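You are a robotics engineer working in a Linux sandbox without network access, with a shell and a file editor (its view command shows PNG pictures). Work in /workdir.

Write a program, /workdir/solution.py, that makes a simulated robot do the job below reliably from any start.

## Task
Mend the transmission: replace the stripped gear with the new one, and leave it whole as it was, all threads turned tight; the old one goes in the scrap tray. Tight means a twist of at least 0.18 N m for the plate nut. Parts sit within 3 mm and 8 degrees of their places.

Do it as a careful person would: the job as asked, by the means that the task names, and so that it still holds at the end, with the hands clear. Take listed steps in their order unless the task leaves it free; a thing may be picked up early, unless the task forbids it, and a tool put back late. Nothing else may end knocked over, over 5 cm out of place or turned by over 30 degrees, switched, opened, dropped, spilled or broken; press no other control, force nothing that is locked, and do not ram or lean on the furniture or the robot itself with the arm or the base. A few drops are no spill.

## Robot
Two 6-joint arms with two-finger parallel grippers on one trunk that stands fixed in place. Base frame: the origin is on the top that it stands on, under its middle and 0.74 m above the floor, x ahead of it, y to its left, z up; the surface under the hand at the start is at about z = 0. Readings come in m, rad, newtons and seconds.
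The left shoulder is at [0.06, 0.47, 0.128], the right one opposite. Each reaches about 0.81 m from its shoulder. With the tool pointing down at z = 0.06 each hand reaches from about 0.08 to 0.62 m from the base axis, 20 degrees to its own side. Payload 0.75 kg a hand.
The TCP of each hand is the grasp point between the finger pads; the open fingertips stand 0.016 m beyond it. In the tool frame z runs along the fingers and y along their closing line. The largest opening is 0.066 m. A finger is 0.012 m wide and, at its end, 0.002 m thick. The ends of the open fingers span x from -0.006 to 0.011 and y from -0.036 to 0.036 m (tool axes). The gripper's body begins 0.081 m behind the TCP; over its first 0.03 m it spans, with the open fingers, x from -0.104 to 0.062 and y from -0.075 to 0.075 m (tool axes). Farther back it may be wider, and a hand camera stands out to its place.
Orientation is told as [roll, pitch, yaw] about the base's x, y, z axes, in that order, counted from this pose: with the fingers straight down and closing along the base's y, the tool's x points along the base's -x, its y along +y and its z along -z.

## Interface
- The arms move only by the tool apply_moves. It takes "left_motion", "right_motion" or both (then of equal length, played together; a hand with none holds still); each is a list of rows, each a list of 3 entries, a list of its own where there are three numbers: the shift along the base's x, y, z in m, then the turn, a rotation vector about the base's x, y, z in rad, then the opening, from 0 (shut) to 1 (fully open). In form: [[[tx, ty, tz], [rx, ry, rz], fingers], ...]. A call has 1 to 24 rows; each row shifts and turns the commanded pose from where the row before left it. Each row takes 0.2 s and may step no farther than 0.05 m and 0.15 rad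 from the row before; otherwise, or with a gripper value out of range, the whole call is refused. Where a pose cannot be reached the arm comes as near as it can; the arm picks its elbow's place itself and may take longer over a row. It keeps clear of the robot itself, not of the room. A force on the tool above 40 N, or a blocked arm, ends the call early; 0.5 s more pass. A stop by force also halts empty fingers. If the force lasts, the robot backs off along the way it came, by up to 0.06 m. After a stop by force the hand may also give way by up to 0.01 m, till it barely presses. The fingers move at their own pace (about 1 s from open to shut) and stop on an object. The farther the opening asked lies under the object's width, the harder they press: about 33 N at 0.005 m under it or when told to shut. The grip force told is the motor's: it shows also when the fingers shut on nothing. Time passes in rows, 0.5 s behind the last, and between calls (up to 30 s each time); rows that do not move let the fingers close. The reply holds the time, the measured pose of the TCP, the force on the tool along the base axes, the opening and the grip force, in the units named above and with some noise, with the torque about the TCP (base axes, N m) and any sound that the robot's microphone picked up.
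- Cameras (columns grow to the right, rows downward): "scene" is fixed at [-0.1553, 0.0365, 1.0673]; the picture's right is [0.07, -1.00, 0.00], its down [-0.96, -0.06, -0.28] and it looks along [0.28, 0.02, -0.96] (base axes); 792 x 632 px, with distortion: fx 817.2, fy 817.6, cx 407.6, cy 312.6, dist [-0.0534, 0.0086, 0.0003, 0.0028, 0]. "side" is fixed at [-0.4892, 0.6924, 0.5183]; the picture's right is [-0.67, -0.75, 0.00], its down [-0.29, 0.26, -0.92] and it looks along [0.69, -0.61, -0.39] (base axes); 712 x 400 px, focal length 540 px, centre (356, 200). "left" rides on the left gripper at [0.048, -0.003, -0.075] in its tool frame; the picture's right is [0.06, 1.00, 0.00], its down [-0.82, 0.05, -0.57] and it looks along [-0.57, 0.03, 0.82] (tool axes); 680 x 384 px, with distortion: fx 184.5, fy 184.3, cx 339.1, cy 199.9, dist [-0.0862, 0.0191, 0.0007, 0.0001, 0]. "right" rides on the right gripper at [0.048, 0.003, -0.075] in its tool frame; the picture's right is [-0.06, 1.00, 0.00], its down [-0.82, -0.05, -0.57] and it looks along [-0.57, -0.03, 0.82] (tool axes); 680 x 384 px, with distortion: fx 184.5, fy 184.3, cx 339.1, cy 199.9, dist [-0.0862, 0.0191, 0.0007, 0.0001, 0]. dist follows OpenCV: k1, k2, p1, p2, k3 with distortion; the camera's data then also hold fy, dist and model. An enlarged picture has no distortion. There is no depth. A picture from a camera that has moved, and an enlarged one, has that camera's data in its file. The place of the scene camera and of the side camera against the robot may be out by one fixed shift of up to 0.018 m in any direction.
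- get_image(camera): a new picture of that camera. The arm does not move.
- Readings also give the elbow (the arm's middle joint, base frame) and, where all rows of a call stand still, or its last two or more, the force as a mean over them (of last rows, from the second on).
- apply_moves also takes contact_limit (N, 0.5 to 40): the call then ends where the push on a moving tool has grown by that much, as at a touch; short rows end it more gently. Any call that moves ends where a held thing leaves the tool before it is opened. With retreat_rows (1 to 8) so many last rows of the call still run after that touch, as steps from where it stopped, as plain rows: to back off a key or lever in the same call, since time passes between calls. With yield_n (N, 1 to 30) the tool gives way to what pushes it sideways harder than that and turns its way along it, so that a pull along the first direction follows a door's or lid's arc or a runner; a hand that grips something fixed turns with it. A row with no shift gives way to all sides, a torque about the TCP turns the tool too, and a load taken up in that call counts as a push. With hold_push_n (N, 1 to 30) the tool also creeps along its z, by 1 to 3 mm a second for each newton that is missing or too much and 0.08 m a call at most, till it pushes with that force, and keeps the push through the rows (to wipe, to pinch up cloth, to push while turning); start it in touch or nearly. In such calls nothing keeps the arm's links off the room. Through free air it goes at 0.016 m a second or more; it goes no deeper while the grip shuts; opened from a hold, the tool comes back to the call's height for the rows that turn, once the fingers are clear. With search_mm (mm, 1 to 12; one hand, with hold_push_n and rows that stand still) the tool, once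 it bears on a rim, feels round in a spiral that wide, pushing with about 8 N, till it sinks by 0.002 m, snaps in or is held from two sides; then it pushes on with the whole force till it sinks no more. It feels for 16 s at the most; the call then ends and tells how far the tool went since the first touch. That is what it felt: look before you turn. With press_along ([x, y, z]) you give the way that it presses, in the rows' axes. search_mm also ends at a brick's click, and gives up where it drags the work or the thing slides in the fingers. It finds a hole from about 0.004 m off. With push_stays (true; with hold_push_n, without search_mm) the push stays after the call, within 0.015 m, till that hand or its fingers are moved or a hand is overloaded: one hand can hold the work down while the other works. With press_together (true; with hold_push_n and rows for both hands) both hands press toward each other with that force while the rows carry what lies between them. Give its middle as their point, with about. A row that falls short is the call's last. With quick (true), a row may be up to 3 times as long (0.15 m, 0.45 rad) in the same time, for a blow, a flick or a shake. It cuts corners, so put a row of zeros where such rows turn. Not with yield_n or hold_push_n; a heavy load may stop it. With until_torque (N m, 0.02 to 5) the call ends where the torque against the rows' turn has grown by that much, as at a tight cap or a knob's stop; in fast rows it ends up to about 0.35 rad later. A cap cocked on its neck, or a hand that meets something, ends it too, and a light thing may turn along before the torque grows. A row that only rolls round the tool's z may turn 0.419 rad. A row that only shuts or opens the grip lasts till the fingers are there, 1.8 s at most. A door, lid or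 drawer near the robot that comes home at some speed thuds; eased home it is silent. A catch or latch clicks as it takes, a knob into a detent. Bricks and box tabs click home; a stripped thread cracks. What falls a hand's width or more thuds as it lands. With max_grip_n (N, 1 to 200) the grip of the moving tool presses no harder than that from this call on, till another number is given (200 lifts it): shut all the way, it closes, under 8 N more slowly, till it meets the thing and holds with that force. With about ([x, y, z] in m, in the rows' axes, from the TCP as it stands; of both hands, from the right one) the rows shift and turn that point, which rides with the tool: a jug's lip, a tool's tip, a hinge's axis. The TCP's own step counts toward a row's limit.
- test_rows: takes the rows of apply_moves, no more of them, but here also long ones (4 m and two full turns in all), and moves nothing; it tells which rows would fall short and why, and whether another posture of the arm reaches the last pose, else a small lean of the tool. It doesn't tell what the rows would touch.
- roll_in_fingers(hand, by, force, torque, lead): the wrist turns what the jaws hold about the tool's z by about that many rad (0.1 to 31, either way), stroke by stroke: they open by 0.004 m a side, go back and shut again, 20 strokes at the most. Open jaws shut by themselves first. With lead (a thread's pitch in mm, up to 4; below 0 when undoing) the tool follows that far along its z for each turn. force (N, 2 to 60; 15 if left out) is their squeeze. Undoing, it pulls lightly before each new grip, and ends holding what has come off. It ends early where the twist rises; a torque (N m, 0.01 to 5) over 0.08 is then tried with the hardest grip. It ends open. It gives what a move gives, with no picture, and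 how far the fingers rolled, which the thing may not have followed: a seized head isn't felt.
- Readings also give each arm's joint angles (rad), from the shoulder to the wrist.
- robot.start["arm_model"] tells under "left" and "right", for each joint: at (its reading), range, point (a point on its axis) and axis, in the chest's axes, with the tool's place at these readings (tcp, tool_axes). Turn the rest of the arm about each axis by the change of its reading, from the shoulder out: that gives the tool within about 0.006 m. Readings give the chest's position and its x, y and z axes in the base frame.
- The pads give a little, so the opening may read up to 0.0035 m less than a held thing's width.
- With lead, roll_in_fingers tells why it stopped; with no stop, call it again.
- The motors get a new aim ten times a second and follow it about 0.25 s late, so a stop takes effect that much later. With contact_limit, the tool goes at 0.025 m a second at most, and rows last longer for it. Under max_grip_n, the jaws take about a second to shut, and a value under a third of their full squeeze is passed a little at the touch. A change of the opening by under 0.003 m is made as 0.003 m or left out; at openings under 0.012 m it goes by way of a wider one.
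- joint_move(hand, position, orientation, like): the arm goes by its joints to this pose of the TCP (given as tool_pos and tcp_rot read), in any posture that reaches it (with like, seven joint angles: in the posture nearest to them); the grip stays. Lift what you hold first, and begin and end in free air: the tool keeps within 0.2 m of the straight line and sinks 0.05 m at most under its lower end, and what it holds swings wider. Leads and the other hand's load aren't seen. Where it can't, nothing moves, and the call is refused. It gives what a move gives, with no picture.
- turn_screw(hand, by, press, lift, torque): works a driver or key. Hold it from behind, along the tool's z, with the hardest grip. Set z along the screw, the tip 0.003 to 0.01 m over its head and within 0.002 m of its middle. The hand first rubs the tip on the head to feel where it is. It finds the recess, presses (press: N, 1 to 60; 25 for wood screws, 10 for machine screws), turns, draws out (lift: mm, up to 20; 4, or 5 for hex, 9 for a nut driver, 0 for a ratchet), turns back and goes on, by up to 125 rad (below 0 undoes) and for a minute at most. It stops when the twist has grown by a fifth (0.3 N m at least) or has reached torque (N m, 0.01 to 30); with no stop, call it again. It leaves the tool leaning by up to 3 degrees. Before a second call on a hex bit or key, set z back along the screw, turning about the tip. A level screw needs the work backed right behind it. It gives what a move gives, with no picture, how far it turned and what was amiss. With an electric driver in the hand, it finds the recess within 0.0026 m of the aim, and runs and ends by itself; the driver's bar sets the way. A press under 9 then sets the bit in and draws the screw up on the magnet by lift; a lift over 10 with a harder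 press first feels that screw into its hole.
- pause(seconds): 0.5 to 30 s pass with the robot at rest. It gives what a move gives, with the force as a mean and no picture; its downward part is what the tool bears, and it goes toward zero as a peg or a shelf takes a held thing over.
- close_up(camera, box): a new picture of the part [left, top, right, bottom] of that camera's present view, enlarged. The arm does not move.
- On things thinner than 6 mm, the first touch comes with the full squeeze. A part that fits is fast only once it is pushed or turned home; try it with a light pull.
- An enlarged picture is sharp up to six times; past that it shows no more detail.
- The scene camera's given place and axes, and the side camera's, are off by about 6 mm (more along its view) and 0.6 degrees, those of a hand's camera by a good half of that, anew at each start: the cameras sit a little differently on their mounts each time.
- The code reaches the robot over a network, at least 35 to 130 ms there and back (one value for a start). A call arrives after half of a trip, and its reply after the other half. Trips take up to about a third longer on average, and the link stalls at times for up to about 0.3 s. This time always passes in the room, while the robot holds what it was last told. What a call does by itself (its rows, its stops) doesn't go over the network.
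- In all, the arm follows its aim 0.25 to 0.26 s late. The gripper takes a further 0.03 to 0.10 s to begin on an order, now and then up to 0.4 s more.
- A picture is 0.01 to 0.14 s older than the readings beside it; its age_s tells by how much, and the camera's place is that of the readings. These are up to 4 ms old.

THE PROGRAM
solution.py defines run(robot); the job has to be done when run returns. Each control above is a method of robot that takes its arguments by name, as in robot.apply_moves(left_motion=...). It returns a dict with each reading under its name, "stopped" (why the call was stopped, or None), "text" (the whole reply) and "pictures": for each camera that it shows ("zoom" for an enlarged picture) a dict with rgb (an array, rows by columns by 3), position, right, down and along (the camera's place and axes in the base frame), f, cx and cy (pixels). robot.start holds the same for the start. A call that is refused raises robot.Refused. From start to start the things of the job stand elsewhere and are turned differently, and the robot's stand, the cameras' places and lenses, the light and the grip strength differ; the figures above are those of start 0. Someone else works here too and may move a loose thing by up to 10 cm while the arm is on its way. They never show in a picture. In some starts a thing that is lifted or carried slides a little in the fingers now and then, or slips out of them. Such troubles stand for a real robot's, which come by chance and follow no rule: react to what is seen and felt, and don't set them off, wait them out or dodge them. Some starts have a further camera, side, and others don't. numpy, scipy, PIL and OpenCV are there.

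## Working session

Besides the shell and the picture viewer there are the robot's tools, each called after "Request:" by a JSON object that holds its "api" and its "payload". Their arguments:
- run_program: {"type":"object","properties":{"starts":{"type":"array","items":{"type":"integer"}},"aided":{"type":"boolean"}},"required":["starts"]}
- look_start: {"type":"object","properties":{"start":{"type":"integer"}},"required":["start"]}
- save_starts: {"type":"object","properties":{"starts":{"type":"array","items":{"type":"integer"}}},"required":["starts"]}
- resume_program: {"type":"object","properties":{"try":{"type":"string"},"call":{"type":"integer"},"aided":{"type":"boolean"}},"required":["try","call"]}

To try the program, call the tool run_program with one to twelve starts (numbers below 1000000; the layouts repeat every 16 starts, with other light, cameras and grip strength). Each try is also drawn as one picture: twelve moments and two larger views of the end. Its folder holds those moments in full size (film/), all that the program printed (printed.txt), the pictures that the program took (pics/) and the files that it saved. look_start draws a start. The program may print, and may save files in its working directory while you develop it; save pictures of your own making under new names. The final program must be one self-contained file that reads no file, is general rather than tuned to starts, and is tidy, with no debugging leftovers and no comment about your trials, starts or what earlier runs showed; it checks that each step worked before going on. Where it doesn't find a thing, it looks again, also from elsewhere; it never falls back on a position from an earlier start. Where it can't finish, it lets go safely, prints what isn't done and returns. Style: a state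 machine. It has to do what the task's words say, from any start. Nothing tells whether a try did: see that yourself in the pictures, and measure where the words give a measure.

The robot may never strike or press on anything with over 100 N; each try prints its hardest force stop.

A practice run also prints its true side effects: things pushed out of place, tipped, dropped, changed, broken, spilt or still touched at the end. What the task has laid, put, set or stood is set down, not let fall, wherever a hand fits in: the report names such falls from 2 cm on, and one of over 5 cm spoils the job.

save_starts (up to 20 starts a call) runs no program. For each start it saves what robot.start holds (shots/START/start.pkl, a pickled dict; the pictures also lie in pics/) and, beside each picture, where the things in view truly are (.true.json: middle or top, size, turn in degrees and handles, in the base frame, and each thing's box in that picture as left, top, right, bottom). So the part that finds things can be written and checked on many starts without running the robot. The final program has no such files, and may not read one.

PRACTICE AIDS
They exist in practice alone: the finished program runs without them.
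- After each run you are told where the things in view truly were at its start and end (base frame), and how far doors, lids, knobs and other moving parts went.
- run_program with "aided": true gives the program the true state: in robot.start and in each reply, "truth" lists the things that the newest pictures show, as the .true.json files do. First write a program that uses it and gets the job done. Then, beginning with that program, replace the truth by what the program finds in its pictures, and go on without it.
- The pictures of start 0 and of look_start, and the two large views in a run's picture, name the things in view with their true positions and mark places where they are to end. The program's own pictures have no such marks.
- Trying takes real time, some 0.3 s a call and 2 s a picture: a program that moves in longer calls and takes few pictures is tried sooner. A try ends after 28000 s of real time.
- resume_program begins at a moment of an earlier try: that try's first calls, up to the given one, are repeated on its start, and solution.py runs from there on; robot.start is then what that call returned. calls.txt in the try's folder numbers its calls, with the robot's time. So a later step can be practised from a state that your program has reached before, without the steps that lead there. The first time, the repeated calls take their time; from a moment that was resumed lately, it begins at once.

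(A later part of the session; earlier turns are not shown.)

```bash
cd /workdir && ls runs | tail -20 && for d in runs/052_start10*; do echo "== $d"; grep -n 'DROP\|pose_on_rig\|!!!!!' $d/log.txt | cut -c1-220 | head -30; done
```

```text
050_start102
050_start103
050_start104
050_start105
050_start106
050_start107
051_start100
051_start101
051_start102
051_start103
051_start104
051_start105
051_start106
051_start107
052_start100
052_start101
052_start102
052_start103
052_start104
052_start105
== runs/052_start100
251:DROP pulley [-0.8 -1.   0.3  9.6]
253:!!!!! 232 check_grasp 
260:236     pose_on_rig pulley True share 0.87 n 59 strain 3.6 fits 1 0.8s proud -1.0 [ 0.2  0.6 91.1] [ 0.6 -0.  -1. ]
265:239     pose_on_rig pulley True share 0.84 n 57 strain 1.4 fits 1 0.6s proud -0.9 [ 0.1  0.6 91.1] [ 0.3  0.  -0.9]
280:DROP pulley [-2.5 -1.4  1.7  9.8]
282:!!!!! 252 check_grasp 
289:256     pose_on_rig pulley True share 0.90 n 61 strain 1.6 fits 1 0.7s proud -0.9 [ 0.   0.6 91.1] [ 0.3  0.2 -0.9]
294:259     pose_on_rig pulley True share 0.91 n 62 strain 1.2 fits 1 0.6s proud -0.8 [ 0.1  0.6 91.1] [ 0.1  0.1 -0.8]
344:DROP plate [-1.9 -0.6  5.3  5.4]
346:!!!!! 303 check_grasp 
353:307     pose_on_rig plate True share 0.87 n 306 strain 8.7 fits 12 2.0s proud 19.7 [ -2.7 -22.    8.2] [-2.1 -0.5 19.7]
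358:310     pose_on_rig plate True share 0.89 n 312 strain 8.7 fits 12 2.4s proud 20.1 [ -2.7 -22.    8.2] [-2.  -0.4 20.1]
414:DROP spacer [ 1.7 -1.4  4.7  4.8]
416:!!!!! 358 check_grasp 
423:362     pose_on_rig spacer True share 1.00 n 54 strain 0.2 fits 1 0.6s proud 0.5 [-0.1  0.  91.1] [-0.1  0.1  0.5]
428:365     pose_on_rig spacer True share 0.98 n 53 strain 0.5 fits 1 0.6s proud 0.7 [-0.1  0.  91.1] [-0.2  0.2  0.7]
444:DROP spacer [ 0.3  0.1 -3.1 15.6]
446:!!!!! 379 check_grasp 
453:383     pose_on_rig spacer True share 1.00 n 54 strain 0.5 fits 1 0.7s proud 0.1 [-0.   0.  91.1] [ 0.3 -0.   0.1]
458:386     pose_on_rig spacer True share 0.98 n 53 strain 0.3 fits 1 0.6s proud 0.5 [-0.1 -0.1 91.1] [0.2 0.  0.5]
510:DROP output gear [ 1.5  1.6 -1.  13.8]
512:!!!!! 432 check_grasp 
518:435     pose_on_rig output gear True share 0.92 n 162 strain 0.3 fits 1 0.6s proud -0.8 [-0.2 -0.1 91.3] [-0.   0.1 -0.8]
523:438     pose_on_rig output gear True share 0.94 n 166 strain 0.4 fits 1 0.8s proud -0.9 [-0.1 -0.1 91.3] [ 0.1  0.1 -0.9]
542:DROP output gear [ 1.  -0.3  7.2 16. ]
544:!!!!! 455 check_grasp 
550:458     pose_on_rig output gear True share 0.88 n 156 strain 2.2 fits 1 0.7s proud -0.8 [-0.1  0.  91. ] [ 0.5  0.3 -0.8]
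555:461     pose_on_rig output gear True share 0.90 n 161 strain 2.4 fits 1 0.6s proud -0.8 [ 0.  -0.1 91.1] [ 0.5  0.3 -0.8]
606:DROP pinion [-0.3  0.6 -2.5  7.5]
608:!!!!! 506 check_grasp 
== runs/052_start101
241:DROP pulley [ 1.5  0.1  1.3 17.2]
243:!!!!! 222 check_grasp 
249:225     pose_on_rig pulley True share 0.87 n 59 strain 1.1 fits 1 0.7s proud -0.8 [ 0.2  0.6 92.1] [ 0.2  0.1 -0.8]
254:228     pose_on_rig pulley True share 0.87 n 59 strain 1.0 fits 1 0.8s proud -0.9 [ 0.2  0.6 92.1] [ 0.2  0.  -0.9]
269:DROP pulley [-3.  -1.6  4.3 11.7]
271:!!!!! 241 check_grasp 
278:245     pose_on_rig pulley True share 0.84 n 135 strain 1.8 fits 10 1.6s proud 11.9 [-9.4 -7.5 92.6] [ 0.6  0.  11.9]
283:248     pose_on_rig pulley True share 0.85 n 136 strain 1.8 fits 10 1.2s proud 12.0 [-9.6 -7.7 92.5] [ 0.6  0.4 12. ]
335:DROP plate [ 1.  -1.   2.   4.6]
337:!!!!! 292 check_grasp 
344:296     pose_on_rig plate True share 0.87 n 200 strain 0.4 fits 1 0.8s proud -0.3 [0.3 0.1 1.5] [-0.1  0.  -0.3]
349:299     pose_on_rig plate True share 0.83 n 190 strain 0.2 fits 1 0.8s proud 0.3 [-0.1 -0.1  1.8] [-0.1 -0.1  0.3]
367:DROP plate [ 0.4  1.6 -2.5 17.1]
369:!!!!! 315 check_grasp 
375:318     pose_on_rig plate True share 0.89 n 313 strain 7.1 fits 12 2.2s proud 20.0 [-1.  20.6  0.1] [ 1.3 -0.2 20. ]
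380:321     pose_on_rig plate True share 0.88 n 309 strain 7.0 fits 12 2.6s proud 20.4 [-0.9 20.5  0.2] [ 0.9 -0.4 20.4]
435:DROP spacer [ 0.6 -2.2  4.6  8.3]
437:!!!!! 368 check_grasp 
444:372     pose_on_rig spacer True share 0.98 n 53 strain 12.6 fits 1 0.8s proud 0.4 [ 0.2 -0.1 92.1] [ 1.3 -0.6  0.4]
449:375     pose_on_rig spacer True share 1.00 n 54 strain 3.5 fits 1 0.6s proud 0.4 [ 0.1 -0.1 92.1] [ 0.5 -0.5  0.4]
464:DROP spacer [ 1.1  0.2  0.6 16.7]
466:!!!!! 388 check_grasp 
472:391     pose_on_rig spacer True share 1.00 n 54 strain 1.3 fits 1 0.7s proud 0.4 [ 0.1 -0.1 92.1] [ 0.3 -0.3  0.4]
477:394     pose_on_rig spacer True share 1.00 n 54 strain 0.8 fits 1 0.6s proud 0.6 [ 0.  -0.  92.1] [ 0.3 -0.2  0.6]
533:DROP output gear [-0.1  0.9  2.2  9.6]
535:!!!!! 444 check_grasp 
541:447     pose_on_rig output gear True share 0.86 n 155 strain 0.5 fits 1 0.6s proud -0.7 [ 0.1 -0.1 92. ] [ 0.2  0.2 -0.7]
546:450     pose_on_rig output gear True share 0.91 n 164 strain 0.4 fits 1 0.7s proud -0.8 [ 0.1 -0.1 92. ] [ 0.2  0.1 -0.8]
565:DROP output gear [-0.5  0.2 -7.4 11.2]
567:!!!!! 467 check_grasp 
== runs/052_start102
231:DROP pulley [-0.8  1.7 -4.8 17.2]
233:!!!!! 212 check_grasp 
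239:215     pose_on_rig pulley True share 0.85 n 58 strain 0.9 fits 1 0.7s proud -0.6 [ 0.2  0.5 90.5] [-0.  -0.1 -0.6]
244:218     pose_on_rig pulley True share 0.82 n 56 strain 0.8 fits 1 0.7s proud -0.7 [ 0.1  0.6 90.5] [ 0.  -0.1 -0.7]
258:DROP pulley [-2.7 -0.7 -5.6 14.7]
260:!!!!! 230 check_grasp 
267:234     pose_on_rig pulley True share 0.85 n 58 strain 0.8 fits 1 1.6s proud -0.6 [ 0.1  0.5 90.5] [-0.1  0.1 -0.6]
272:237     pose_on_rig pulley True share 0.85 n 58 strain 1.1 fits 1 0.7s proud -0.5 [ 0.1  0.7 90.5] [-0.1  0.1 -0.5]
320:DROP plate [-0.5  3.   4.8  4.7]
322:!!!!! 279 check_grasp 
329:283     pose_on_rig plate True share 0.84 n 294 strain 9.1 fits 12 2.2s proud 19.9 [ -2.9 -22.6   7.8] [-2.2  0.3 19.9]
334:286     pose_on_rig plate True share 0.86 n 301 strain 9.2 fits 12 2.5s proud 20.3 [ -2.9 -22.4   7.9] [-2.6 -0.1 20.3]
384:DROP spacer [ 2.8  2.  -4.4 11.1]
386:!!!!! 328 check_grasp 
393:332     pose_on_rig spacer True share 1.00 n 54 strain 0.8 fits 1 0.8s proud 0.4 [-0.1 -0.  90.5] [-0.2 -0.3  0.4]
398:335     pose_on_rig spacer True share 1.00 n 54 strain 0.9 fits 1 0.8s proud 0.4 [-0.1 -0.  90.5] [-0.1 -0.3  0.4]
414:DROP spacer [0.6 1.9 6.1 9.9]
416:!!!!! 349 check_grasp 
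423:353     pose_on_rig spacer True share 1.00 n 54 strain 0.0 fits 1 0.6s proud 0.5 [-0.   0.  90.5] [-0.  -0.   0.5]
428:356     pose_on_rig spacer True share 1.00 n 54 strain 0.3 fits 1 0.6s proud 0.4 [-0.   0.  90.5] [ 0.1 -0.1  0.4]
479:DROP output gear [ 0.8 -1.   0.9  4.9]
481:!!!!! 401 check_grasp 
488:405     pose_on_rig output gear True share 0.90 n 160 strain 0.7 fits 1 0.8s proud -0.7 [-0.   0.  90.8] [ 0.   0.3 -0.7]
493:408     pose_on_rig output gear True share 0.92 n 164 strain 0.5 fits 1 0.6s proud -0.8 [ 0.  -0.  90.9] [-0.   0.3 -0.8]
515:DROP output gear [ 0.8  0.7  4.1 19. ]
517:!!!!! 428 check_grasp 
523:431     pose_on_rig output gear True share 0.91 n 162 strain 0.6 fits 1 0.7s proud -0.7 [-0.   0.  90.4] [-0.   0.3 -0.7]
528:434     pose_on_rig output gear True share 0.91 n 162 strain 0.8 fits 1 0.7s proud -0.7 [-0.  -0.  90.4] [ 0.1  0.3 -0.7]
583:DROP pinion [-0.1 -1.   2.3 17.9]
585:!!!!! 483 check_grasp 
== runs/052_start103
250:DROP pulley [ 0.5 -2.1 -2.9 10.3]
252:!!!!! 231 check_grasp 
259:235     pose_on_rig pulley True share 0.90 n 61 strain 2.4 fits 1 1.5s proud -1.5 [ 0.1  0.6 91. ] [ 0.4 -0.2 -1.5]
264:238     pose_on_rig pulley True share 0.90 n 61 strain 1.1 fits 1 0.7s proud -0.8 [-0.1  0.6 91. ] [-0.1 -0.2 -0.8]
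282:DROP pulley [-0.9  1.3  4.   8.7]
284:!!!!! 254 check_grasp 
291:258     pose_on_rig pulley True share 0.91 n 62 strain 0.8 fits 1 1.7s proud -0.9 [ 0.   0.6 91. ] [-0.  -0.  -0.9]
296:261     pose_on_rig pulley True share 0.88 n 60 strain 1.1 fits 1 0.8s proud -0.9 [-0.1  0.7 91. ] [-0.   0.1 -0.9]
344:DROP plate [-0.   3.4 -1.4 10.2]
346:!!!!! 303 check_grasp 
353:307     pose_on_rig plate True share 0.87 n 192 strain 1.0 fits 1 0.8s proud -0.3 [0.3 0.1 1.3] [ 0.2  0.3 -0.3]
358:310     pose_on_rig plate True share 0.81 n 179 strain 3.3 fits 1 0.7s proud 0.2 [-0.1  0.1  1.2] [0.7 0.2 0.2]
378:DROP plate [-1.8  2.4 -2.2 17.8]
380:!!!!! 328 check_grasp 
386:331     pose_on_rig plate True share 0.82 n 182 strain 0.5 fits 1 0.8s proud 1.1 [-0.1 -0.1  0.7] [0.1 0.2 1.1]
391:334     pose_on_rig plate True share 0.89 n 197 strain 0.8 fits 1 0.7s proud 0.7 [-0.3 -0.2  0.7] [ 0.2 -0.1  0.7]
446:DROP spacer [-1.6 -2.  -1.4 16.6]
448:!!!!! 383 check_grasp 
454:386     pose_on_rig spacer True share 1.00 n 54 strain 0.6 fits 1 0.6s proud 0.9 [-0.1 -0.3 91. ] [0.2 0.1 0.9]
459:389     pose_on_rig spacer True share 1.00 n 54 strain 0.7 fits 1 0.8s proud 0.9 [-0.2  0.1 91. ] [0.2 0.2 0.9]
477:DROP spacer [-1.2 -0.6 -3.4 10.4]
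479:!!!!! 405 check_grasp 
486:409     pose_on_rig spacer True share 1.00 n 54 strain 1.1 fits 1 0.7s proud 0.6 [-0.2  0.  91. ] [ 0.1 -0.4  0.6]
491:412     pose_on_rig spacer True share 1.00 n 54 strain 1.2 fits 1 0.6s proud 0.5 [-0.2 -0.2 91. ] [ 0.  -0.4  0.5]
543:DROP output gear [-0.8  1.3 -5.7  5.3]
545:!!!!! 458 check_grasp 
552:462     pose_on_rig output gear True share 0.86 n 155 strain 0.4 fits 1 0.7s proud -1.1 [ 0.1 -0.2 90.7] [ 0.1  0.1 -1.1]
557:465     pose_on_rig output gear True share 0.87 n 155 strain 0.4 fits 1 0.6s proud -1.1 [-0.  -0.3 90.7] [-0.   0.1 -1.1]
579:DROP output gear [-1.4  0.  -1.1 11.8]
581:!!!!! 485 check_grasp 
== runs/052_start104
241:DROP pulley [-1.3  3.4 -2.9 10.9]
243:!!!!! 222 check_grasp 
250:226     pose_on_rig pulley True share 0.88 n 60 strain 1.3 fits 1 0.7s proud -0.8 [ 0.2  0.7 92.6] [ 0.1 -0.1 -0.8]
255:229     pose_on_rig pulley True share 0.88 n 60 strain 1.3 fits 1 0.6s proud -1.0 [ 0.2  0.7 92.6] [ 0.1 -0.2 -1. ]
269:DROP pulley [ 0.1  2.  -2.5  8.6]
271:!!!!! 241 check_grasp 
278:245     pose_on_rig pulley True share 0.91 n 62 strain 1.0 fits 1 0.7s proud -0.7 [ 0.2  0.6 92.6] [-0.1  0.1 -0.7]
283:248     pose_on_rig pulley True share 0.84 n 57 strain 1.1 fits 1 0.7s proud -0.8 [ 0.2  0.6 92.5] [ 0.1  0.1 -0.8]
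326:!!!!! 285 lift_off the right arm was stopped: stopped in row 1 (right hand): the held thing left the tool; the commanded pose is now the measured one
336:292     pose_on_rig plate True share 0.88 n 194 strain 2.2 fits 1 0.9s proud 0.4 [-0.1 -0.2  2.7] [-0.4 -0.4  0.4]
341:295     pose_on_rig plate True share 0.90 n 199 strain 0.6 fits 1 0.9s proud 0.6 [-0.2 -0.1  2.7] [-0.1 -0.3  0.6]
358:DROP plate [-0.8  0.   4.   4.9]
360:!!!!! 310 check_grasp 
367:314     pose_on_rig plate True share 0.62 n 136 strain 26.4 fits 10 1.9s proud 18.6 [-0.9 -0.4  6.6] [-0.8 -0.3 18.6]
372:317     pose_on_rig plate True share 0.89 n 311 strain 0.5 fits 12 2.3s proud 19.8 [0.1 0.  6.8] [-1.  -0.3 19.8]
386:DROP plate [-1.2 -2.2 -6.1  5.5]
388:!!!!! 329 check_grasp 
395:333     pose_on_rig plate True share 0.90 n 200 strain 0.9 fits 1 0.7s proud 0.8 [-0.3 -0.   2.8] [0.3 0.2 0.8]
400:336     pose_on_rig plate True share 0.86 n 189 strain 0.3 fits 1 0.8s proud 0.4 [-0.3 -0.   2.8] [0.1 0.1 0.4]
451:DROP spacer [-1.3  0.2  0.5 16. ]
453:!!!!! 381 check_grasp 
459:384     pose_on_rig spacer True share 1.00 n 54 strain 0.8 fits 1 0.8s proud 0.3 [-0.1 -0.2 92.6] [ 0.3 -0.2  0.3]
464:387     pose_on_rig spacer True share 1.00 n 54 strain 0.9 fits 1 0.6s proud 0.2 [-0.1 -0.1 92.6] [ 0.3 -0.2  0.2]
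479:DROP spacer [-0.9  0.   8.3  4.8]
481:!!!!! 400 check_grasp 
488:404     pose_on_rig spacer True share 1.00 n 54 strain 1.3 fits 1 0.6s proud 0.2 [-0.  -0.1 92.6] [0.4 0.1 0.2]
493:407     pose_on_rig spacer True share 1.00 n 54 strain 1.4 fits 1 0.6s proud 0.3 [-0.  -0.1 92.6] [0.4 0.2 0.3]
543:DROP output gear [-1.1  0.4 -2.   9.2]
545:!!!!! 451 check_grasp 
552:455     pose_on_rig output gear True share 0.93 n 166 strain 0.5 fits 1 0.7s proud -0.7 [ 0.  -0.1 92.5] [ 0.1  0.2 -0.7]
== runs/052_start105
249:DROP pulley [-1.   1.3  5.6 16.4]
251:!!!!! 230 check_grasp 
258:234     pose_on_rig pulley True share 0.84 n 134 strain 8.9 fits 10 2.3s proud 15.7 [-5.7 -8.9 62.6] [-0.4 -0.4 15.7]
263:237     pose_on_rig pulley True share 0.84 n 135 strain 8.9 fits 10 1.0s proud 15.7 [-5.6 -8.9 62.5] [-0.3 -0.3 15.7]
277:DROP pulley [ 0.5  2.  -1.8  4.9]
279:!!!!! 249 check_grasp 
286:253     pose_on_rig pulley True share 0.95 n 152 strain 8.5 fits 10 1.9s proud 15.6 [ 9.2 -8.2 62.5] [-0.1 -0.1 15.6]
291:256     pose_on_rig pulley True share 0.94 n 150 strain 8.6 fits 10 1.0s proud 15.5 [ 9.2 -8.7 62.3] [-0.  -0.  15.5]
343:DROP plate [-0.8 -1.5 -0.5 14. ]
345:!!!!! 302 check_grasp 
352:306     pose_on_rig plate True share 0.89 n 194 strain 0.8 fits 1 0.9s proud -0.2 [0.2 0.1 0.2] [-0.3 -0.2 -0.2]
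357:309     pose_on_rig plate True share 0.88 n 191 strain 0.2 fits 1 0.7s proud -0.1 [0.2 0.1 0.2] [-0.1 -0.1 -0.1]
375:DROP plate [ 0.4  0.5 -3.3 15.1]
377:!!!!! 325 check_grasp 
384:329     pose_on_rig plate True share 0.88 n 305 strain 7.6 fits 12 2.2s proud 20.0 [-1.8 21.  -4.7] [ 1.7  0.3 20. ]
389:332     pose_on_rig plate True share 0.88 n 306 strain 7.7 fits 12 2.7s proud 20.3 [-1.8 21.1 -4.7] [ 1.6 -0.1 20.3]
445:DROP spacer [ 0.7 -1.5  4.9  9.9]
447:!!!!! 380 check_grasp 
454:384     pose_on_rig spacer True share 1.00 n 54 strain 0.8 fits 1 0.8s proud 0.3 [-0.  -0.  90.3] [-0.2 -0.3  0.3]
459:387     pose_on_rig spacer True share 1.00 n 54 strain 0.9 fits 1 0.6s proud 0.3 [-0.1 -0.  90.3] [-0.1 -0.4  0.3]
478:DROP spacer [-1.8  1.1 -2.   9.2]
480:!!!!! 404 check_grasp 
487:408     pose_on_rig spacer True share 1.00 n 54 strain 2.5 fits 1 0.8s proud 0.4 [-0.  -0.1 90.3] [ 0.1 -0.6  0.4]
492:411     pose_on_rig spacer True share 1.00 n 54 strain 2.5 fits 1 0.6s proud 0.3 [-0.  -0.1 90.3] [ 0.2 -0.6  0.3]
544:DROP output gear [-0.9 -1.6 -1.2 10.8]
546:!!!!! 457 check_grasp 
553:461     pose_on_rig output gear True share 0.93 n 166 strain 1.2 fits 1 0.6s proud -0.7 [ 0.1 -0.  90.3] [ 0.4  0.1 -0.7]
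558:464     pose_on_rig output gear True share 0.89 n 158 strain 0.6 fits 1 0.7s proud -0.7 [ 0.1 -0.  90.3] [ 0.3  0.1 -0.7]
579:DROP output gear [ 1.2  2.7 -6.1 10.6]
581:!!!!! 483 check_grasp 
```

```bash
cd /workdir && cat src/f_job.py
```

```text
# --------------------------------------------------------------------------- the job

DISMANTLING = ("left nut", "right nut", "keeper", "pulley", "plate", "spacer", "output gear", "pinion")
ASSEMBLY = ("new gear", "pinion", "output gear", "spacer", "plate", "left nut", "right nut", "pulley", "keeper")
HIGH, LOW = 0.19, 0.085  # heights of the grasp point at which a load clears the transmission, and the loose things
PITCH, THREAD = 0.001, 0.0064
TIGHT = 0.35             # N m as read: the twist that is asked for, the wrist's friction and a margin
PATIENCE = 14            # troubles before the job is given up
ASLANT = 5 * DEG         # a part that tilts more is not down on its shaft
ASKEW = 12 * DEG         # a load that tilts more cannot be laid down flat

# Where a hand looks out over its side of the bench (x, y), and at the transmission (x, y, z, turn).
LOOKOUTS = ((0.08, 0.25), (0.15, 0.1), (0.2, 0.25), (0.22, 0))
SIGHTINGS = ((0, 0.09, 0.23, 0), (0.025, 0.07, 0.21, 60), (0, 0.08, 0.2, -25), (0, 0.04, 0.19, 0))

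# The shifts (mm) and turns (degrees) with which a part is offered to its shaft, one after the other.
DITHER = ((0, 0, 0), (0, 0, 0), (1, 0, 0), (-1, 0, 0), (0, 1, 0), (0, -1, 0), (0, 0, 4), (0, 0, -4))


class Job:
    """The state machine. Each state is a method that returns the next one."""

    def __init__(self, robot):
        self.robot = robot
        self.hands = {side: Hand(robot, side) for side in ("left", "right")}
        self.bench = Bench(self.hands.values())
        self.hand, self.part, self.troubles = self.hands["left"], None, 0
        self.stage, self.failed, self.mending = None, None, False

    def run(self, state):
        while state:
            if state in (self.wake, self.find_rig, self.calibrate, self.take_stock, self.choose):
                self.stage = state = state if self.troubles <= PATIENCE else self.give_up
            try:
                state = state()
            except (Trouble, self.robot.Refused, np.linalg.LinAlgError) as trouble:
                print(f"{state.__name__}: {trouble}")
                self.troubles, self.failed = self.troubles + 1, state
                state = self.recover if self.troubles <= PATIENCE + 4 else self.give_up

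    # ----- getting about

    def level(self, xy):
        """How high the hand travels at a place. A load is carried low, except near the transmission and the robot."""
        hand, bench, part = self.hand, self.bench, self.hand.part
        if not (part and hand.grips(part) and hand.sits_well):
            return HIGH
        gap = gaps(np.array([[*xy[:2], 0]]), bench.blocked + [bench.rig.prism(bench.rig.pose)])
        return np.clip(HIGH - 2 * (gap - part.radius - part.half[1] - 0.01), LOW, HIGH)

    def aloft(self, xy, facing):
        """The pose at travelling height; where the arm would be stretched, it leans outward or is turned."""
        hand = self.hand
        away = np.r_[xy[:2] - hand.points[0, :2], 0]
        for turn, lean in product((0, 0.2, 0.5, 1), np.arange(0, 11, 2) * DEG):
            pose = tool([*xy[:2], self.level(xy)], facing + turn * wrap(hand.facing - facing))
            pose[:3, :3] = rot(lean * np.cross(away, EZ) / np.linalg.norm(away)) @ pose[:3, :3]
            if hand.reaches(pose):
                break
        return pose

    def rise(self):
        """Goes up to the travelling height; a leaning hand backs out the way that it came."""
        pose = self.hand.pose
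        if pose[2, 3] < self.level(pose[:2, 3]) - 0.012:
            leans = -pose[2, 2] < np.cos(11 * DEG)
            self.hand.move(self.aloft(apply(pose, -0.12 * leans * EZ), heading(pose)), 0.02)
        if self.hand.adrift:
            self.hand.resync()

    def travel(self, goal):
        """Goes to the travelling height over a pose, by a way that keeps off the trunk."""
        hand = self.hand
        ends = np.array([hand.pose[:2, 3], goal[:2, 3]]) * [1, hand.outward]
        direct = (ends > (0.105, 0.18)).all(0).any() or np.ptp(ends, axis=0).max() < 0.06
        for stop in [goal] if direct else [tool([0.12, hand.outward * 0.21, 0], hand.facing), goal]:
            self.rise()
            stop = stop if stop[2, 3] > HIGH else self.aloft(stop[:2, 3], heading(stop))
            hand.move(stop, 0.02 if hand.part else 0.035, level=self.level)

    def stand_by(self):
        self.travel(tool([0.12, self.hand.outward * 0.3, 0.24], self.hand.facing))

    def use(self, side):
        if self.hand.side != side:
            self.stand_by()
            self.hand = self.hands[side]

    # ----- looking

    def look(self):
        """Corrects the arm's pose and the grasp by a picture; tells whether it shows the rig, and the load."""
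        hand, bench = self.hand, self.bench
        corners = np.vstack([oblong(-0.04, 0.04, -0.105, 0.105, 0.066), oblong(-0.022, 0.022, -0.1, 0.1, 0.13)])
        view = hand.picture(apply(bench.rig.pose, corners), 12)
        sees_load = bool(hand.part) and hand.sight_held(view)
        sees_rig = hand.sight_fixed(hand.mask_load(view), rig_model(bench.fitted), bench.rig.pose) is not None
        return sees_rig, sees_load

    def pose_on_rig(self, part):
        """The part's pose on its shaft or stud, at whatever height; None if it is not there."""
        hand, bench = self.hand, self.bench
        others = [other for other in bench.fitted if other is not part]
        view = hand.picture(apply(bench.seat(part), part.hull(0.012)))
        best = None
        for foot in np.arange(part.foot, part.clear + 0.001, 0.004):
            def outside(eye):
                edges = part.edges(eye)
                on_rig = inv(bench.rig.pose) @ seat
                edges = moved(on_rig, edges[np.hypot(*edges[:, :2].T) > 0.009])
                return moved(inv(on_rig), unhidden_on_rig(edges, apply(on_rig, eye), others))
            seat = bench.seat(part, foot)
            seat = upright(seat[:3, 3], yaw_of(polish(view, outside, seat, 0.002, 15 * DEG * bool(part.swing))))
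            fit = Fit(view, outside, inv(view.pose) @ seat, spread([0.7, 0.7, 3], [0.4, 0.4, 2.5]),
                      reaches=(9, 6, 4, 3, 2, 2))
            if fit.share > 0.6 and fit.count > 15 and (best is None or fit.merit > best.merit):
                best = fit
                if fit.share > 0.75:
                    break
        return bench.seat(part, (view.pose @ best.pose)[2, 3]) if best else self.perch_of(part, view)

    def perch_of(self, part, view):
        """The pose of a part that hangs aslant on the tip or the shoulder of its shaft; None if it does not."""
        def model(eye):
            return np.vstack([part.face, part.edges(eye)])
        shaft, tops, doubt = np.zeros(3), sorted({part.entry, part.clear}), spread([12, 12, 10], [2.5, 2.5, 3])
        if part.name == "plate":
            shaft, tops, doubt = OUT_SHAFT * EY, [STUD_TOP], spread([6, 8, 10], [4, 3, 7])
        for top, swivel in product(tops, np.radians([0, -22, 22, -45, 45])):
            if abs(swivel) <= part.period / 2:
                perch = self.bench.seat(part, top - 0.004) @ upright(shaft, swivel) @ frame(-shaft)
                fit = search_fit(view, model, inv(view.pose) @ perch, doubt, 0.8, 16)
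                if fit.share > 0.7 and fit.count > 40:
                    return view.pose @ fit.pose
        return None

    def look_round(self, thing, centre):
        """Looks for a thing from over a place on the bench, and notes its pose; tells whether it is seen."""
        hand, bench = self.hand, self.bench
        over = tool([*centre[:2], 0.23], hand.facing)
        over = over if hand.reaches(over) else self.aloft(centre, hand.facing)
        if not hand.reaches(over):
            return False
        self.travel(over)
        view = hand.bench_picture(centre + oblong(-0.2, 0.2, -0.13, 0.13, 0))
        bench.note_bare(view)
        taken = [TRUNK] + [part.prism(part.pose) for part in bench.parts.values()
                           if part.place in ("table", "tray") and thing is not bench.tray]
        turns = thing.turns(0 if thing.pose is None else yaw_of(thing.pose))
        guesses = [pose for pose in sweep(view, thing.face, centre, 0.17, max(0.001, thing.half[0] / 20), turns, 16)
                   if gaps(pose[None, :3, 3], taken) > 0 and view.shows(view.pixel(pose[:3, 3]))]
        for guess in guesses[:4]:
            found = hand.sight_lying(thing, guess, 0.008)
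            if found is not None:
                thing.pose = found
                return True
        return False

    def search(self, thing):
        """Looks for a thing all over this hand's side of the bench, then once more from right above it."""
        centres = [] if thing.pose is None else [thing.pose[:3, 3]]
        centres += [np.array([x, self.hand.outward * y, 0]) for x, y in LOOKOUTS]
        for centre in centres:
            if self.look_round(thing, centre):
                if np.linalg.norm(thing.pose[:3, 3] - centre) > 0.05:
                    self.look_round(thing, thing.pose[:3, 3])
                return True
        return False

    # ----- states: the survey

    def wake(self):
        for hand in self.hands.values():
            hand.resync()
            hand.move(tool([0.12, hand.outward * 0.3, 0.26], hand.facing))
            hand.calibrated = hand.calibrate_camera()
        return self.find_rig

    def find_rig(self):
        self.use("left")
        hand, rig = self.hand, self.bench.rig
        for x, y in ((0.15, 0.1), (0.2, 0.2), (0.22, 0.0)):
            hand.move(tool([x, y, 0.25], hand.facing))
            view = hand.picture(oblong(x - 0.2, x + 0.2, y - 0.15, y + 0.1, PLATE_TOP))
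            for guess in sweep(view, rig.face, np.array([x, y, 0]), 0.13, 0.002, rig.turns(0), 3):
                fit = search_fit(view, rig.edges, inv(view.pose) @ guess, spread([3, 3, 3], [4, 4, 8]), 0.72, 6)
                found = hand.sight_fixed(view, rig.edges, guess, spread([0, 0, 10], [50, 50, 0]), 0, guess=fit.pose)
                if found is not None:
                    rig.pose = upright([*found[:2, 3], 0], yaw_of(found))
                    return self.calibrate
        raise Trouble("the transmission is not to be seen")

    def calibrate(self):
        """Each arm looks at the transmission from several sides to learn its own errors."""
        rig = self.bench.rig
        for side, hand in self.hands.items():
            self.use(side)
            seen = 0
            for x, y, z, turn in SIGHTINGS:
                hand.move(tool(apply(rig.pose, [x, hand.outward * y, z]), hand.facing + hand.outward * turn * DEG))
                hand.calibrated = hand.calibrated or hand.calibrate_camera()
                seen += self.look()[0]
            if seen < 3:
                raise Trouble(f"the {side} camera does not make out the transmission")
            if side == "left":
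                anchor = inv(upright([*hand.base[:2, 3], 0], yaw_of(hand.base)))
                rig.pose, hand.base = anchor @ rig.pose, anchor @ hand.base
            hand.blind = apply(rig.pose, oblong(-0.037, 0.037, -0.105, 0.105, 0.064))
        return self.take_stock

    def take_stock(self):
        """Finds the tray and the new gear, and a place for each part that has to come off."""
        bench = self.bench
        old, new = bench.parts["old gear"], bench.parts["new gear"]
        for thing, part, sides in ((bench.tray, old, ("right", "left")), (new, new, ("left", "right"))):
            for side in sides:
                self.use(side)
                if self.search(thing):
                    part.side, part.heading = side, (-90 if side == "left" else -60) * DEG
                    break
            else:
                raise Trouble(f"the {thing.name} is not to be seen")
        new.place = "table"
        for part in sorted(bench.fitted, key=lambda part: -part.radius - part.half[1]):
            if part is not old:
                part.spot = bench.spot_on_table(self.hands[part.side], part)
        return self.choose

    # ----- states: what comes next

    def left_to_do(self):
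        parts = self.bench.parts
        scrap = [parts["old gear"]] if parts["old gear"].place != "tray" else []
        if self.mending:
            return scrap + [parts[name] for name in ASSEMBLY if not parts[name].home]
        return [parts[name] for name in DISMANTLING if not parts[name].put_aside] + scrap

    def choose(self):
        self.mending = self.mending or not self.left_to_do()
        if not self.left_to_do():
            return self.inspect
        part = self.part = self.left_to_do()[0]
        self.use(part.side)
        return {"lost": self.find, "table": self.pick_up, "rig": self.grip_on_rig}[part.place]

    def deliver(self):
        if not self.hand.grips(self.part) or tilt_of(self.hand.load) > ASKEW:
            return self.shed
        if self.part.name == "old gear":
            return self.scrap
        return self.fit if self.mending and self.hand.sits_well else self.park

    def find(self):
        """Looks for a part that is not where it should be: near where it was last, then farther off."""
        part, bench = self.part, self.bench
        self.hand.opening = FULL_OPENING
        if np.hypot(*(part.pose - bench.seat(part))[:2, 3]) < 0.04:
            self.travel(tool(bench.seat(part)[:3, 3], bench.heading(part)))
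            self.look()
            if self.pose_on_rig(part) is not None:
                part.place, part.home = "rig", False
                return self.choose
        if not self.search(part):
            raise Trouble(f"the {part.name} is not to be seen")
        part.place, part.shunned = "table", ()
        return self.choose

    # ----- states: taking a part

    def shut_on(self, part, pose):
        hand = self.hand
        hand.set_fingers(0)
        if not (hand.grips(part) or tilt_of(pose) > ASLANT and hand.holds and hand["width"] > 0.8 * part.width):
            part.place, part.pose = "lost", upright([*pose[:2, 3], 0], yaw_of(pose))
            raise Trouble(f"the fingers read {hand['width']:.4f} m on the {part.name}")
        hand.part, hand.grasp, part.place = part, inv(hand.pose) @ pose, "hand"
        hand.grasp[1, 3] = 0

    def grip_on_rig(self):
        hand, part, bench = self.hand, self.part, self.bench
        facing, seat = bench.heading(part), bench.seat(part)
        hand.opening = wide_enough(part)
        self.travel(tool(seat[:3, 3], facing))
        self.look()
        found = None if part.home else self.pose_on_rig(part)
        if found is not None:
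            facing, seat = yaw_of(found) + part.heading if part.name == "plate" else facing, found
        hand.move(grip_pose(part, seat, facing, 0.014), 0.01)
        self.look()
        hand.move(grip_pose(part, seat, facing, 0.005), 0.004)
        droop = part.width / 2 * np.sin(tilt_of(seat))
        hand.settle(grip_pose(part, seat, facing, -droop))
        self.shut_on(part, seat)
        part.home = False
        if part.swing and tilt_of(seat) < ASLANT:
            return self.tighten if self.mending and not part.jammed else self.unscrew
        return self.lift_off

    def next_stroke(self, facing, foot):
        """Lets go of the nut, turns the hand back and takes it again."""
        hand, part = self.hand, self.part
        seat = self.bench.seat(part, foot)
        grip = grip_pose(part, seat, yaw_of(self.bench.rig.pose) + facing)
        self.let_go("rig")
        hand.move(grip)
        hand.settle(grip, 0.001, 0.002, 2 * DEG)
        self.shut_on(part, seat)

    def unscrew(self):
        hand, part = self.hand, self.part
        for _ in range(16):
            stroke = (part.swing[1] + yaw_of(self.bench.rig.pose) - heading(hand.pose)) % (2 * np.pi)
            foot = hand.load[2, 3] + PITCH * stroke / (2 * np.pi)
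            if not hand.twist(stroke, -4):
                raise Trouble(f"the {part.name} does not turn")
            if foot > part.foot + 0.7 * THREAD and hand.lifts():
                return self.lift_off
            self.next_stroke(part.swing[0], min(foot, part.foot + THREAD))
        raise Trouble(f"the {part.name} does not come off")

    def lift_off(self):
        """Draws the part straight up until it is clear of its shaft or stud."""
        hand, part = self.hand, self.part
        start, pull = hand.pose, 0
        top = start[2, 3] + part.clear + 0.007 - hand.load[2, 3]
        while hand.pose[2, 3] < top - 0.003:
            before = hand.pose[2, 3]
            hand.move(shifted(start, (min(before + 0.011, top + 0.002) - start[2, 3]) * EZ), 0.004, False, -pull)
            pull = pull + 4 if hand.pose[2, 3] < before + 0.002 else 0
            if pull > 20:
                raise Trouble(f"the {part.name} is stuck")
        return self.check_grasp

    def pick_up(self):
        hand, part = self.hand, self.part
        hand.opening = wide_enough(part)

        def goal(above=0.0):
            yaw = yaw_of(part.pose) + part.heading if part.name == "plate" else facing
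            return grip_pose(part, part.pose, yaw, above, lean)
        for _, facing, lean in self.bench.ways_to_grip(hand, part):
            part.shunned += (facing,)
            self.travel(goal(0.15))
            if hand.allowed(goal(-0.005)):
                break
        else:
            raise Trouble(f"the {part.name} lies too near the robot")
        for above, half in ((0.055, 0.025), (0.02, 0.008)):
            hand.move(goal(above), 0.02)
            was, found = part.pose, hand.sight_lying(part, part.pose, half)
            if found is None:
                part.place = "lost"
                raise Trouble(f"the {part.name} is not where it lay")
            part.pose = found
            if np.linalg.norm((found - was)[:3, 3]) > 0.012:
                part.shunned = ()
                return self.pick_up
        hand.move(goal(0.006), 0.004)
        hand.settle(goal(), 0.001, 0.0012, tries=4)
        if hand.miss(goal())[1] > 0.004:
            raise Trouble(f"something is in the way of the hand at the {part.name}")
        self.shut_on(part, part.pose)
        part.shunned = ()
        hand.move(hand.pose @ frame(-0.025 * EZ), 0.007, free=False)
        if lean:
            part.spot = self.bench.spot_on_table(hand, part, lean)
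        return self.check_grasp

    def check_grasp(self):
        if not self.hand.holds:
            raise Trouble(f"the {self.part.name} slipped out")
        self.hand.sight_held()
        return self.deliver()

    # ----- states: laying a part down

    def let_go(self, place):
        hand, part = self.hand, self.part
        if place == "lost":
            part.pose = upright([*hand.load[:2, 3], 0], yaw_of(hand.load))
        hand.set_fingers(hand["width"] + 0.013)
        hand.part, part.place = None, place

    def set_down(self, pose, facing, place):
        hand, part = self.hand, self.part

        def goal(above):
            return hand.aim(shifted(pose, above * EZ), facing)
        if hand.allowed(goal(-0.008)):
            hand.move(goal(0.035), 0.025)
            hand.sight_held()
            hand.move(goal(0.011), 0.008)
            hand.settle(goal(0.007), 0.002, 0.002, 1.5 * DEG, 2)
            for above in (0.001, -0.002, -0.005):
                if hand.pushed < TOUCH:
                    hand.move(goal(above), 0.002, free=False)
        if abs(hand.load[2, 3] - pose[2, 3]) > 0.007:
            self.bench.blocked.append(part.prism(pose))
            part.spot = None
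            raise Trouble(f"the place for the {part.name} is not free")
        part.pose = upright([*hand.load[:2, 3], pose[2, 3]], yaw_of(hand.load))
        self.let_go(place)
        hand.move(hand.pose @ frame(-0.05 * EZ), 0.012)
        found = hand.sight_lying(part, part.pose, 0.012)
        if found is None:
            part.place = "lost"
            raise Trouble(f"the {part.name} does not lie where it was put")
        part.pose = found

    def park(self):
        hand, part = self.hand, self.part
        part.spot = part.spot or self.bench.spot_on_table(hand, part)
        self.travel(hand.aim(*part.spot))
        self.set_down(*part.spot, "table")
        return self.choose

    def shed(self):
        """Lays down a part that hangs askew in the fingers."""
        hand, part = self.hand, self.part
        part.spot = part.spot or self.bench.spot_on_table(hand, part)
        self.travel(grip_pose(part, *part.spot))
        hand.move(grip_pose(part, *part.spot, 0.05), 0.02)
        hand.lower_until_touch()
        self.let_go("lost")
        return self.choose

    def scrap(self):
        hand, part, bench = self.hand, self.part, self.bench
        pose, facing = bench.spot_in_tray(hand, part)
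        self.travel(hand.aim(pose, facing))
        hand.move(hand.aim(shifted(pose, 0.07 * EZ), facing), 0.025)
        was = bench.tray.pose
        if hand.sight_lying(bench.tray, was, 0) is None:
            if not self.search(bench.tray):
                raise Trouble("the scrap tray is not to be seen")
            if np.linalg.norm(between(was, bench.tray.pose) * [0, 0, 0.06, 1, 1, 1]) > 0.01:
                return self.scrap
            self.travel(hand.aim(pose, facing))
        self.set_down(pose, facing, "tray")
        return self.choose

    # ----- states: putting a part on

    def slide_down(self, goal, bottom):
        """Lowers the held part along its shaft, jiggling it where it catches; tells whether it gets down."""
        hand = self.hand
        for _ in range(14):
            step = max(hand.load[2, 3] - 0.009, bottom - 0.004)
            hand.move(goal(step), 0.003, free=False)
            foot = hand.load[2, 3]
            if foot < bottom + 0.0015 and (hand.pushed > TOUCH or step < bottom - 0.003):
                return True
            if hand.pushed > TOUCH and foot > step + 0.0035:
                hand.jiggle()
                if hand.load[2, 3] > foot - 0.002:
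                    return hand.load[2, 3] < bottom + 0.002
        return False

    def fit(self):
        hand, part, bench = self.hand, self.part, self.bench
        facing, bottom = bench.heading(part), part.foot + THREAD * bool(part.swing)
        offset = np.zeros(6)

        def goal(foot):
            return hand.aim(nudge(bench.seat(part, foot), offset), facing, part.keyed)
        part.jammed = False
        self.travel(goal(part.foot))
        if not self.look()[0]:
            # The part hides the transmission, so the arm takes its bearings from beside it.
            hand.move(self.aloft(hand.pose[:3, 3] - 0.045 * bench.rig.pose[:3, 0], heading(hand.pose)))
            self.look()
            self.travel(goal(part.foot))
        hand.move(goal(part.clear + 0.011), 0.01)
        for x, y, turn in DITHER:
            if not (self.look()[1] and hand.sits_well):
                raise Trouble(f"the {part.name} sits badly in the fingers")
            offset = np.array([0, 0, turn * DEG * 0.007 / max(part.half[1] / 3, 0.007), x * MM, y * MM, 0])
            if part.entry < hand.load[2, 3] - 0.012:
                hand.settle(goal(part.clear + 0.005), 0.0015, 0.003, 1.5 * DEG, 3)
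                hand.move(goal(part.entry + 0.007), 0.003)
                self.look()
            hand.settle(goal(part.entry + 0.0035), 0.0005, 0.0015, 0.5 * DEG)
            if self.slide_down(goal, bottom):
                return self.tighten if part.swing else self.press_home
            if part.swing and not hand.lifts():
                return self.tighten
            hand.move(goal(max(hand.load[2, 3], part.entry) + 0.008), 0.004, free=False)
        raise Trouble(f"the {part.name} does not go on")

    def press_home(self):
        """Lets the part go on its seat; the keeper is first pushed until it snaps in, and tried with a pull."""
        if self.part.name == "keeper":
            self.hand.press(30)
            if self.hand.lifts():
                raise Trouble("the keeper does not hold")
        self.let_go("rig")
        return self.check_seat

    def tighten(self):
        """Runs the nut down stroke by stroke until it bears, then turns it slowly up to its torque."""
        hand, part = self.hand, self.part
        for _ in range(16):
            foot, wrist = hand.load[2, 3], hand.q[5]
            stroke = (heading(hand.pose) - yaw_of(self.bench.rig.pose) - part.swing[0]) % (2 * np.pi)
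            bears = not hand.twist(-stroke, 6, 0.3, until_torque=0.1)
            self.next_stroke(part.swing[1], max(foot - PITCH * abs(hand.q[5] - wrist) / (2 * np.pi), part.foot))
            if bears and hand.torque_up(TIGHT):
                self.let_go("rig")
                return self.check_seat
        part.jammed = True
        raise Trouble(f"the {part.name} does not get tight")

    def check_seat(self):
        hand, part = self.hand, self.part
        hand.move(shifted(hand.pose, (part.height + 0.012) * EZ), 0.01)
        self.look()
        found = self.pose_on_rig(part)
        if found is None:
            part.place, part.pose = "lost", upright([*self.bench.seat(part)[:2, 3], 0])
            raise Trouble(f"the {part.name} is not on its seat")
        proud = found[2, 3] - part.foot
        part.jammed = proud > 0.002
        if part.jammed:
            raise Trouble(f"the {part.name} stands {proud / MM:.1f} mm proud")
        part.home = True
        return self.choose

    # ----- states: the end

    def inspect(self):
        """Makes sure that the stripped gear still lies in the tray, and takes the hands away."""
        tray, old = self.bench.tray, self.bench.parts["old gear"]
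        self.use(old.side)
        if not self.search(tray):
            raise Trouble("the scrap tray is not to be seen")
        self.travel(tool(tray.pose[:3, 3], old.heading))
        if self.hand.sight_lying(old, shifted(tray.pose, TRAY_FLOOR * EZ), 0.04) is None:
            old.place = "lost"
            raise Trouble("the stripped gear is not in the scrap tray")
        self.stand_by()
        print("The transmission is mended and the stripped gear lies in the scrap tray.")

    def recover(self):
        """Gets the hand free after a trouble, and lays down what it still holds."""
        hand, part = self.hand, self.hand.part
        if part:
            if not hand.grips(part):
                hand.set_fingers(0)
            off = (hand.load - self.bench.seat(part))[:3, 3]
            on_shaft = np.hypot(*off[:2]) < 0.006 and hand.load[2, 3] < part.clear + 0.002
            if not hand.holds or (on_shaft and not hand.grips(part)):
                self.let_go("lost")
            elif on_shaft and (off[2] < 0.008 or self.failed in (self.lift_off, self.recover)):
                self.let_go("rig")
        elif hand.holds:
            hand.set_fingers(hand["width"] + 0.01)
        self.rise()
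        hand.doubt()
        if not hand.part:
            return self.stage
        if not hand.grips(part) or self.failed == self.shed:
            return self.shed
        return self.scrap if part.name == "old gear" else self.park

    def give_up(self):
        for part in self.left_to_do():
            print(f"Not done: the {part.name} is not {'back on' if self.mending else 'off and put aside'}.")
        if not self.mending:
            print("Not done: the new gear is not in, and the transmission is not put together again.")
        try:
            if self.hand.part:
                self.hand.lower_until_touch()
                self.let_go("lost")
            self.stand_by()
        except (Trouble, self.robot.Refused) as trouble:
            print(f"The hand is not clear: {trouble}")


def run(robot):
    job = Job(robot)
    job.run(job.wake)
```

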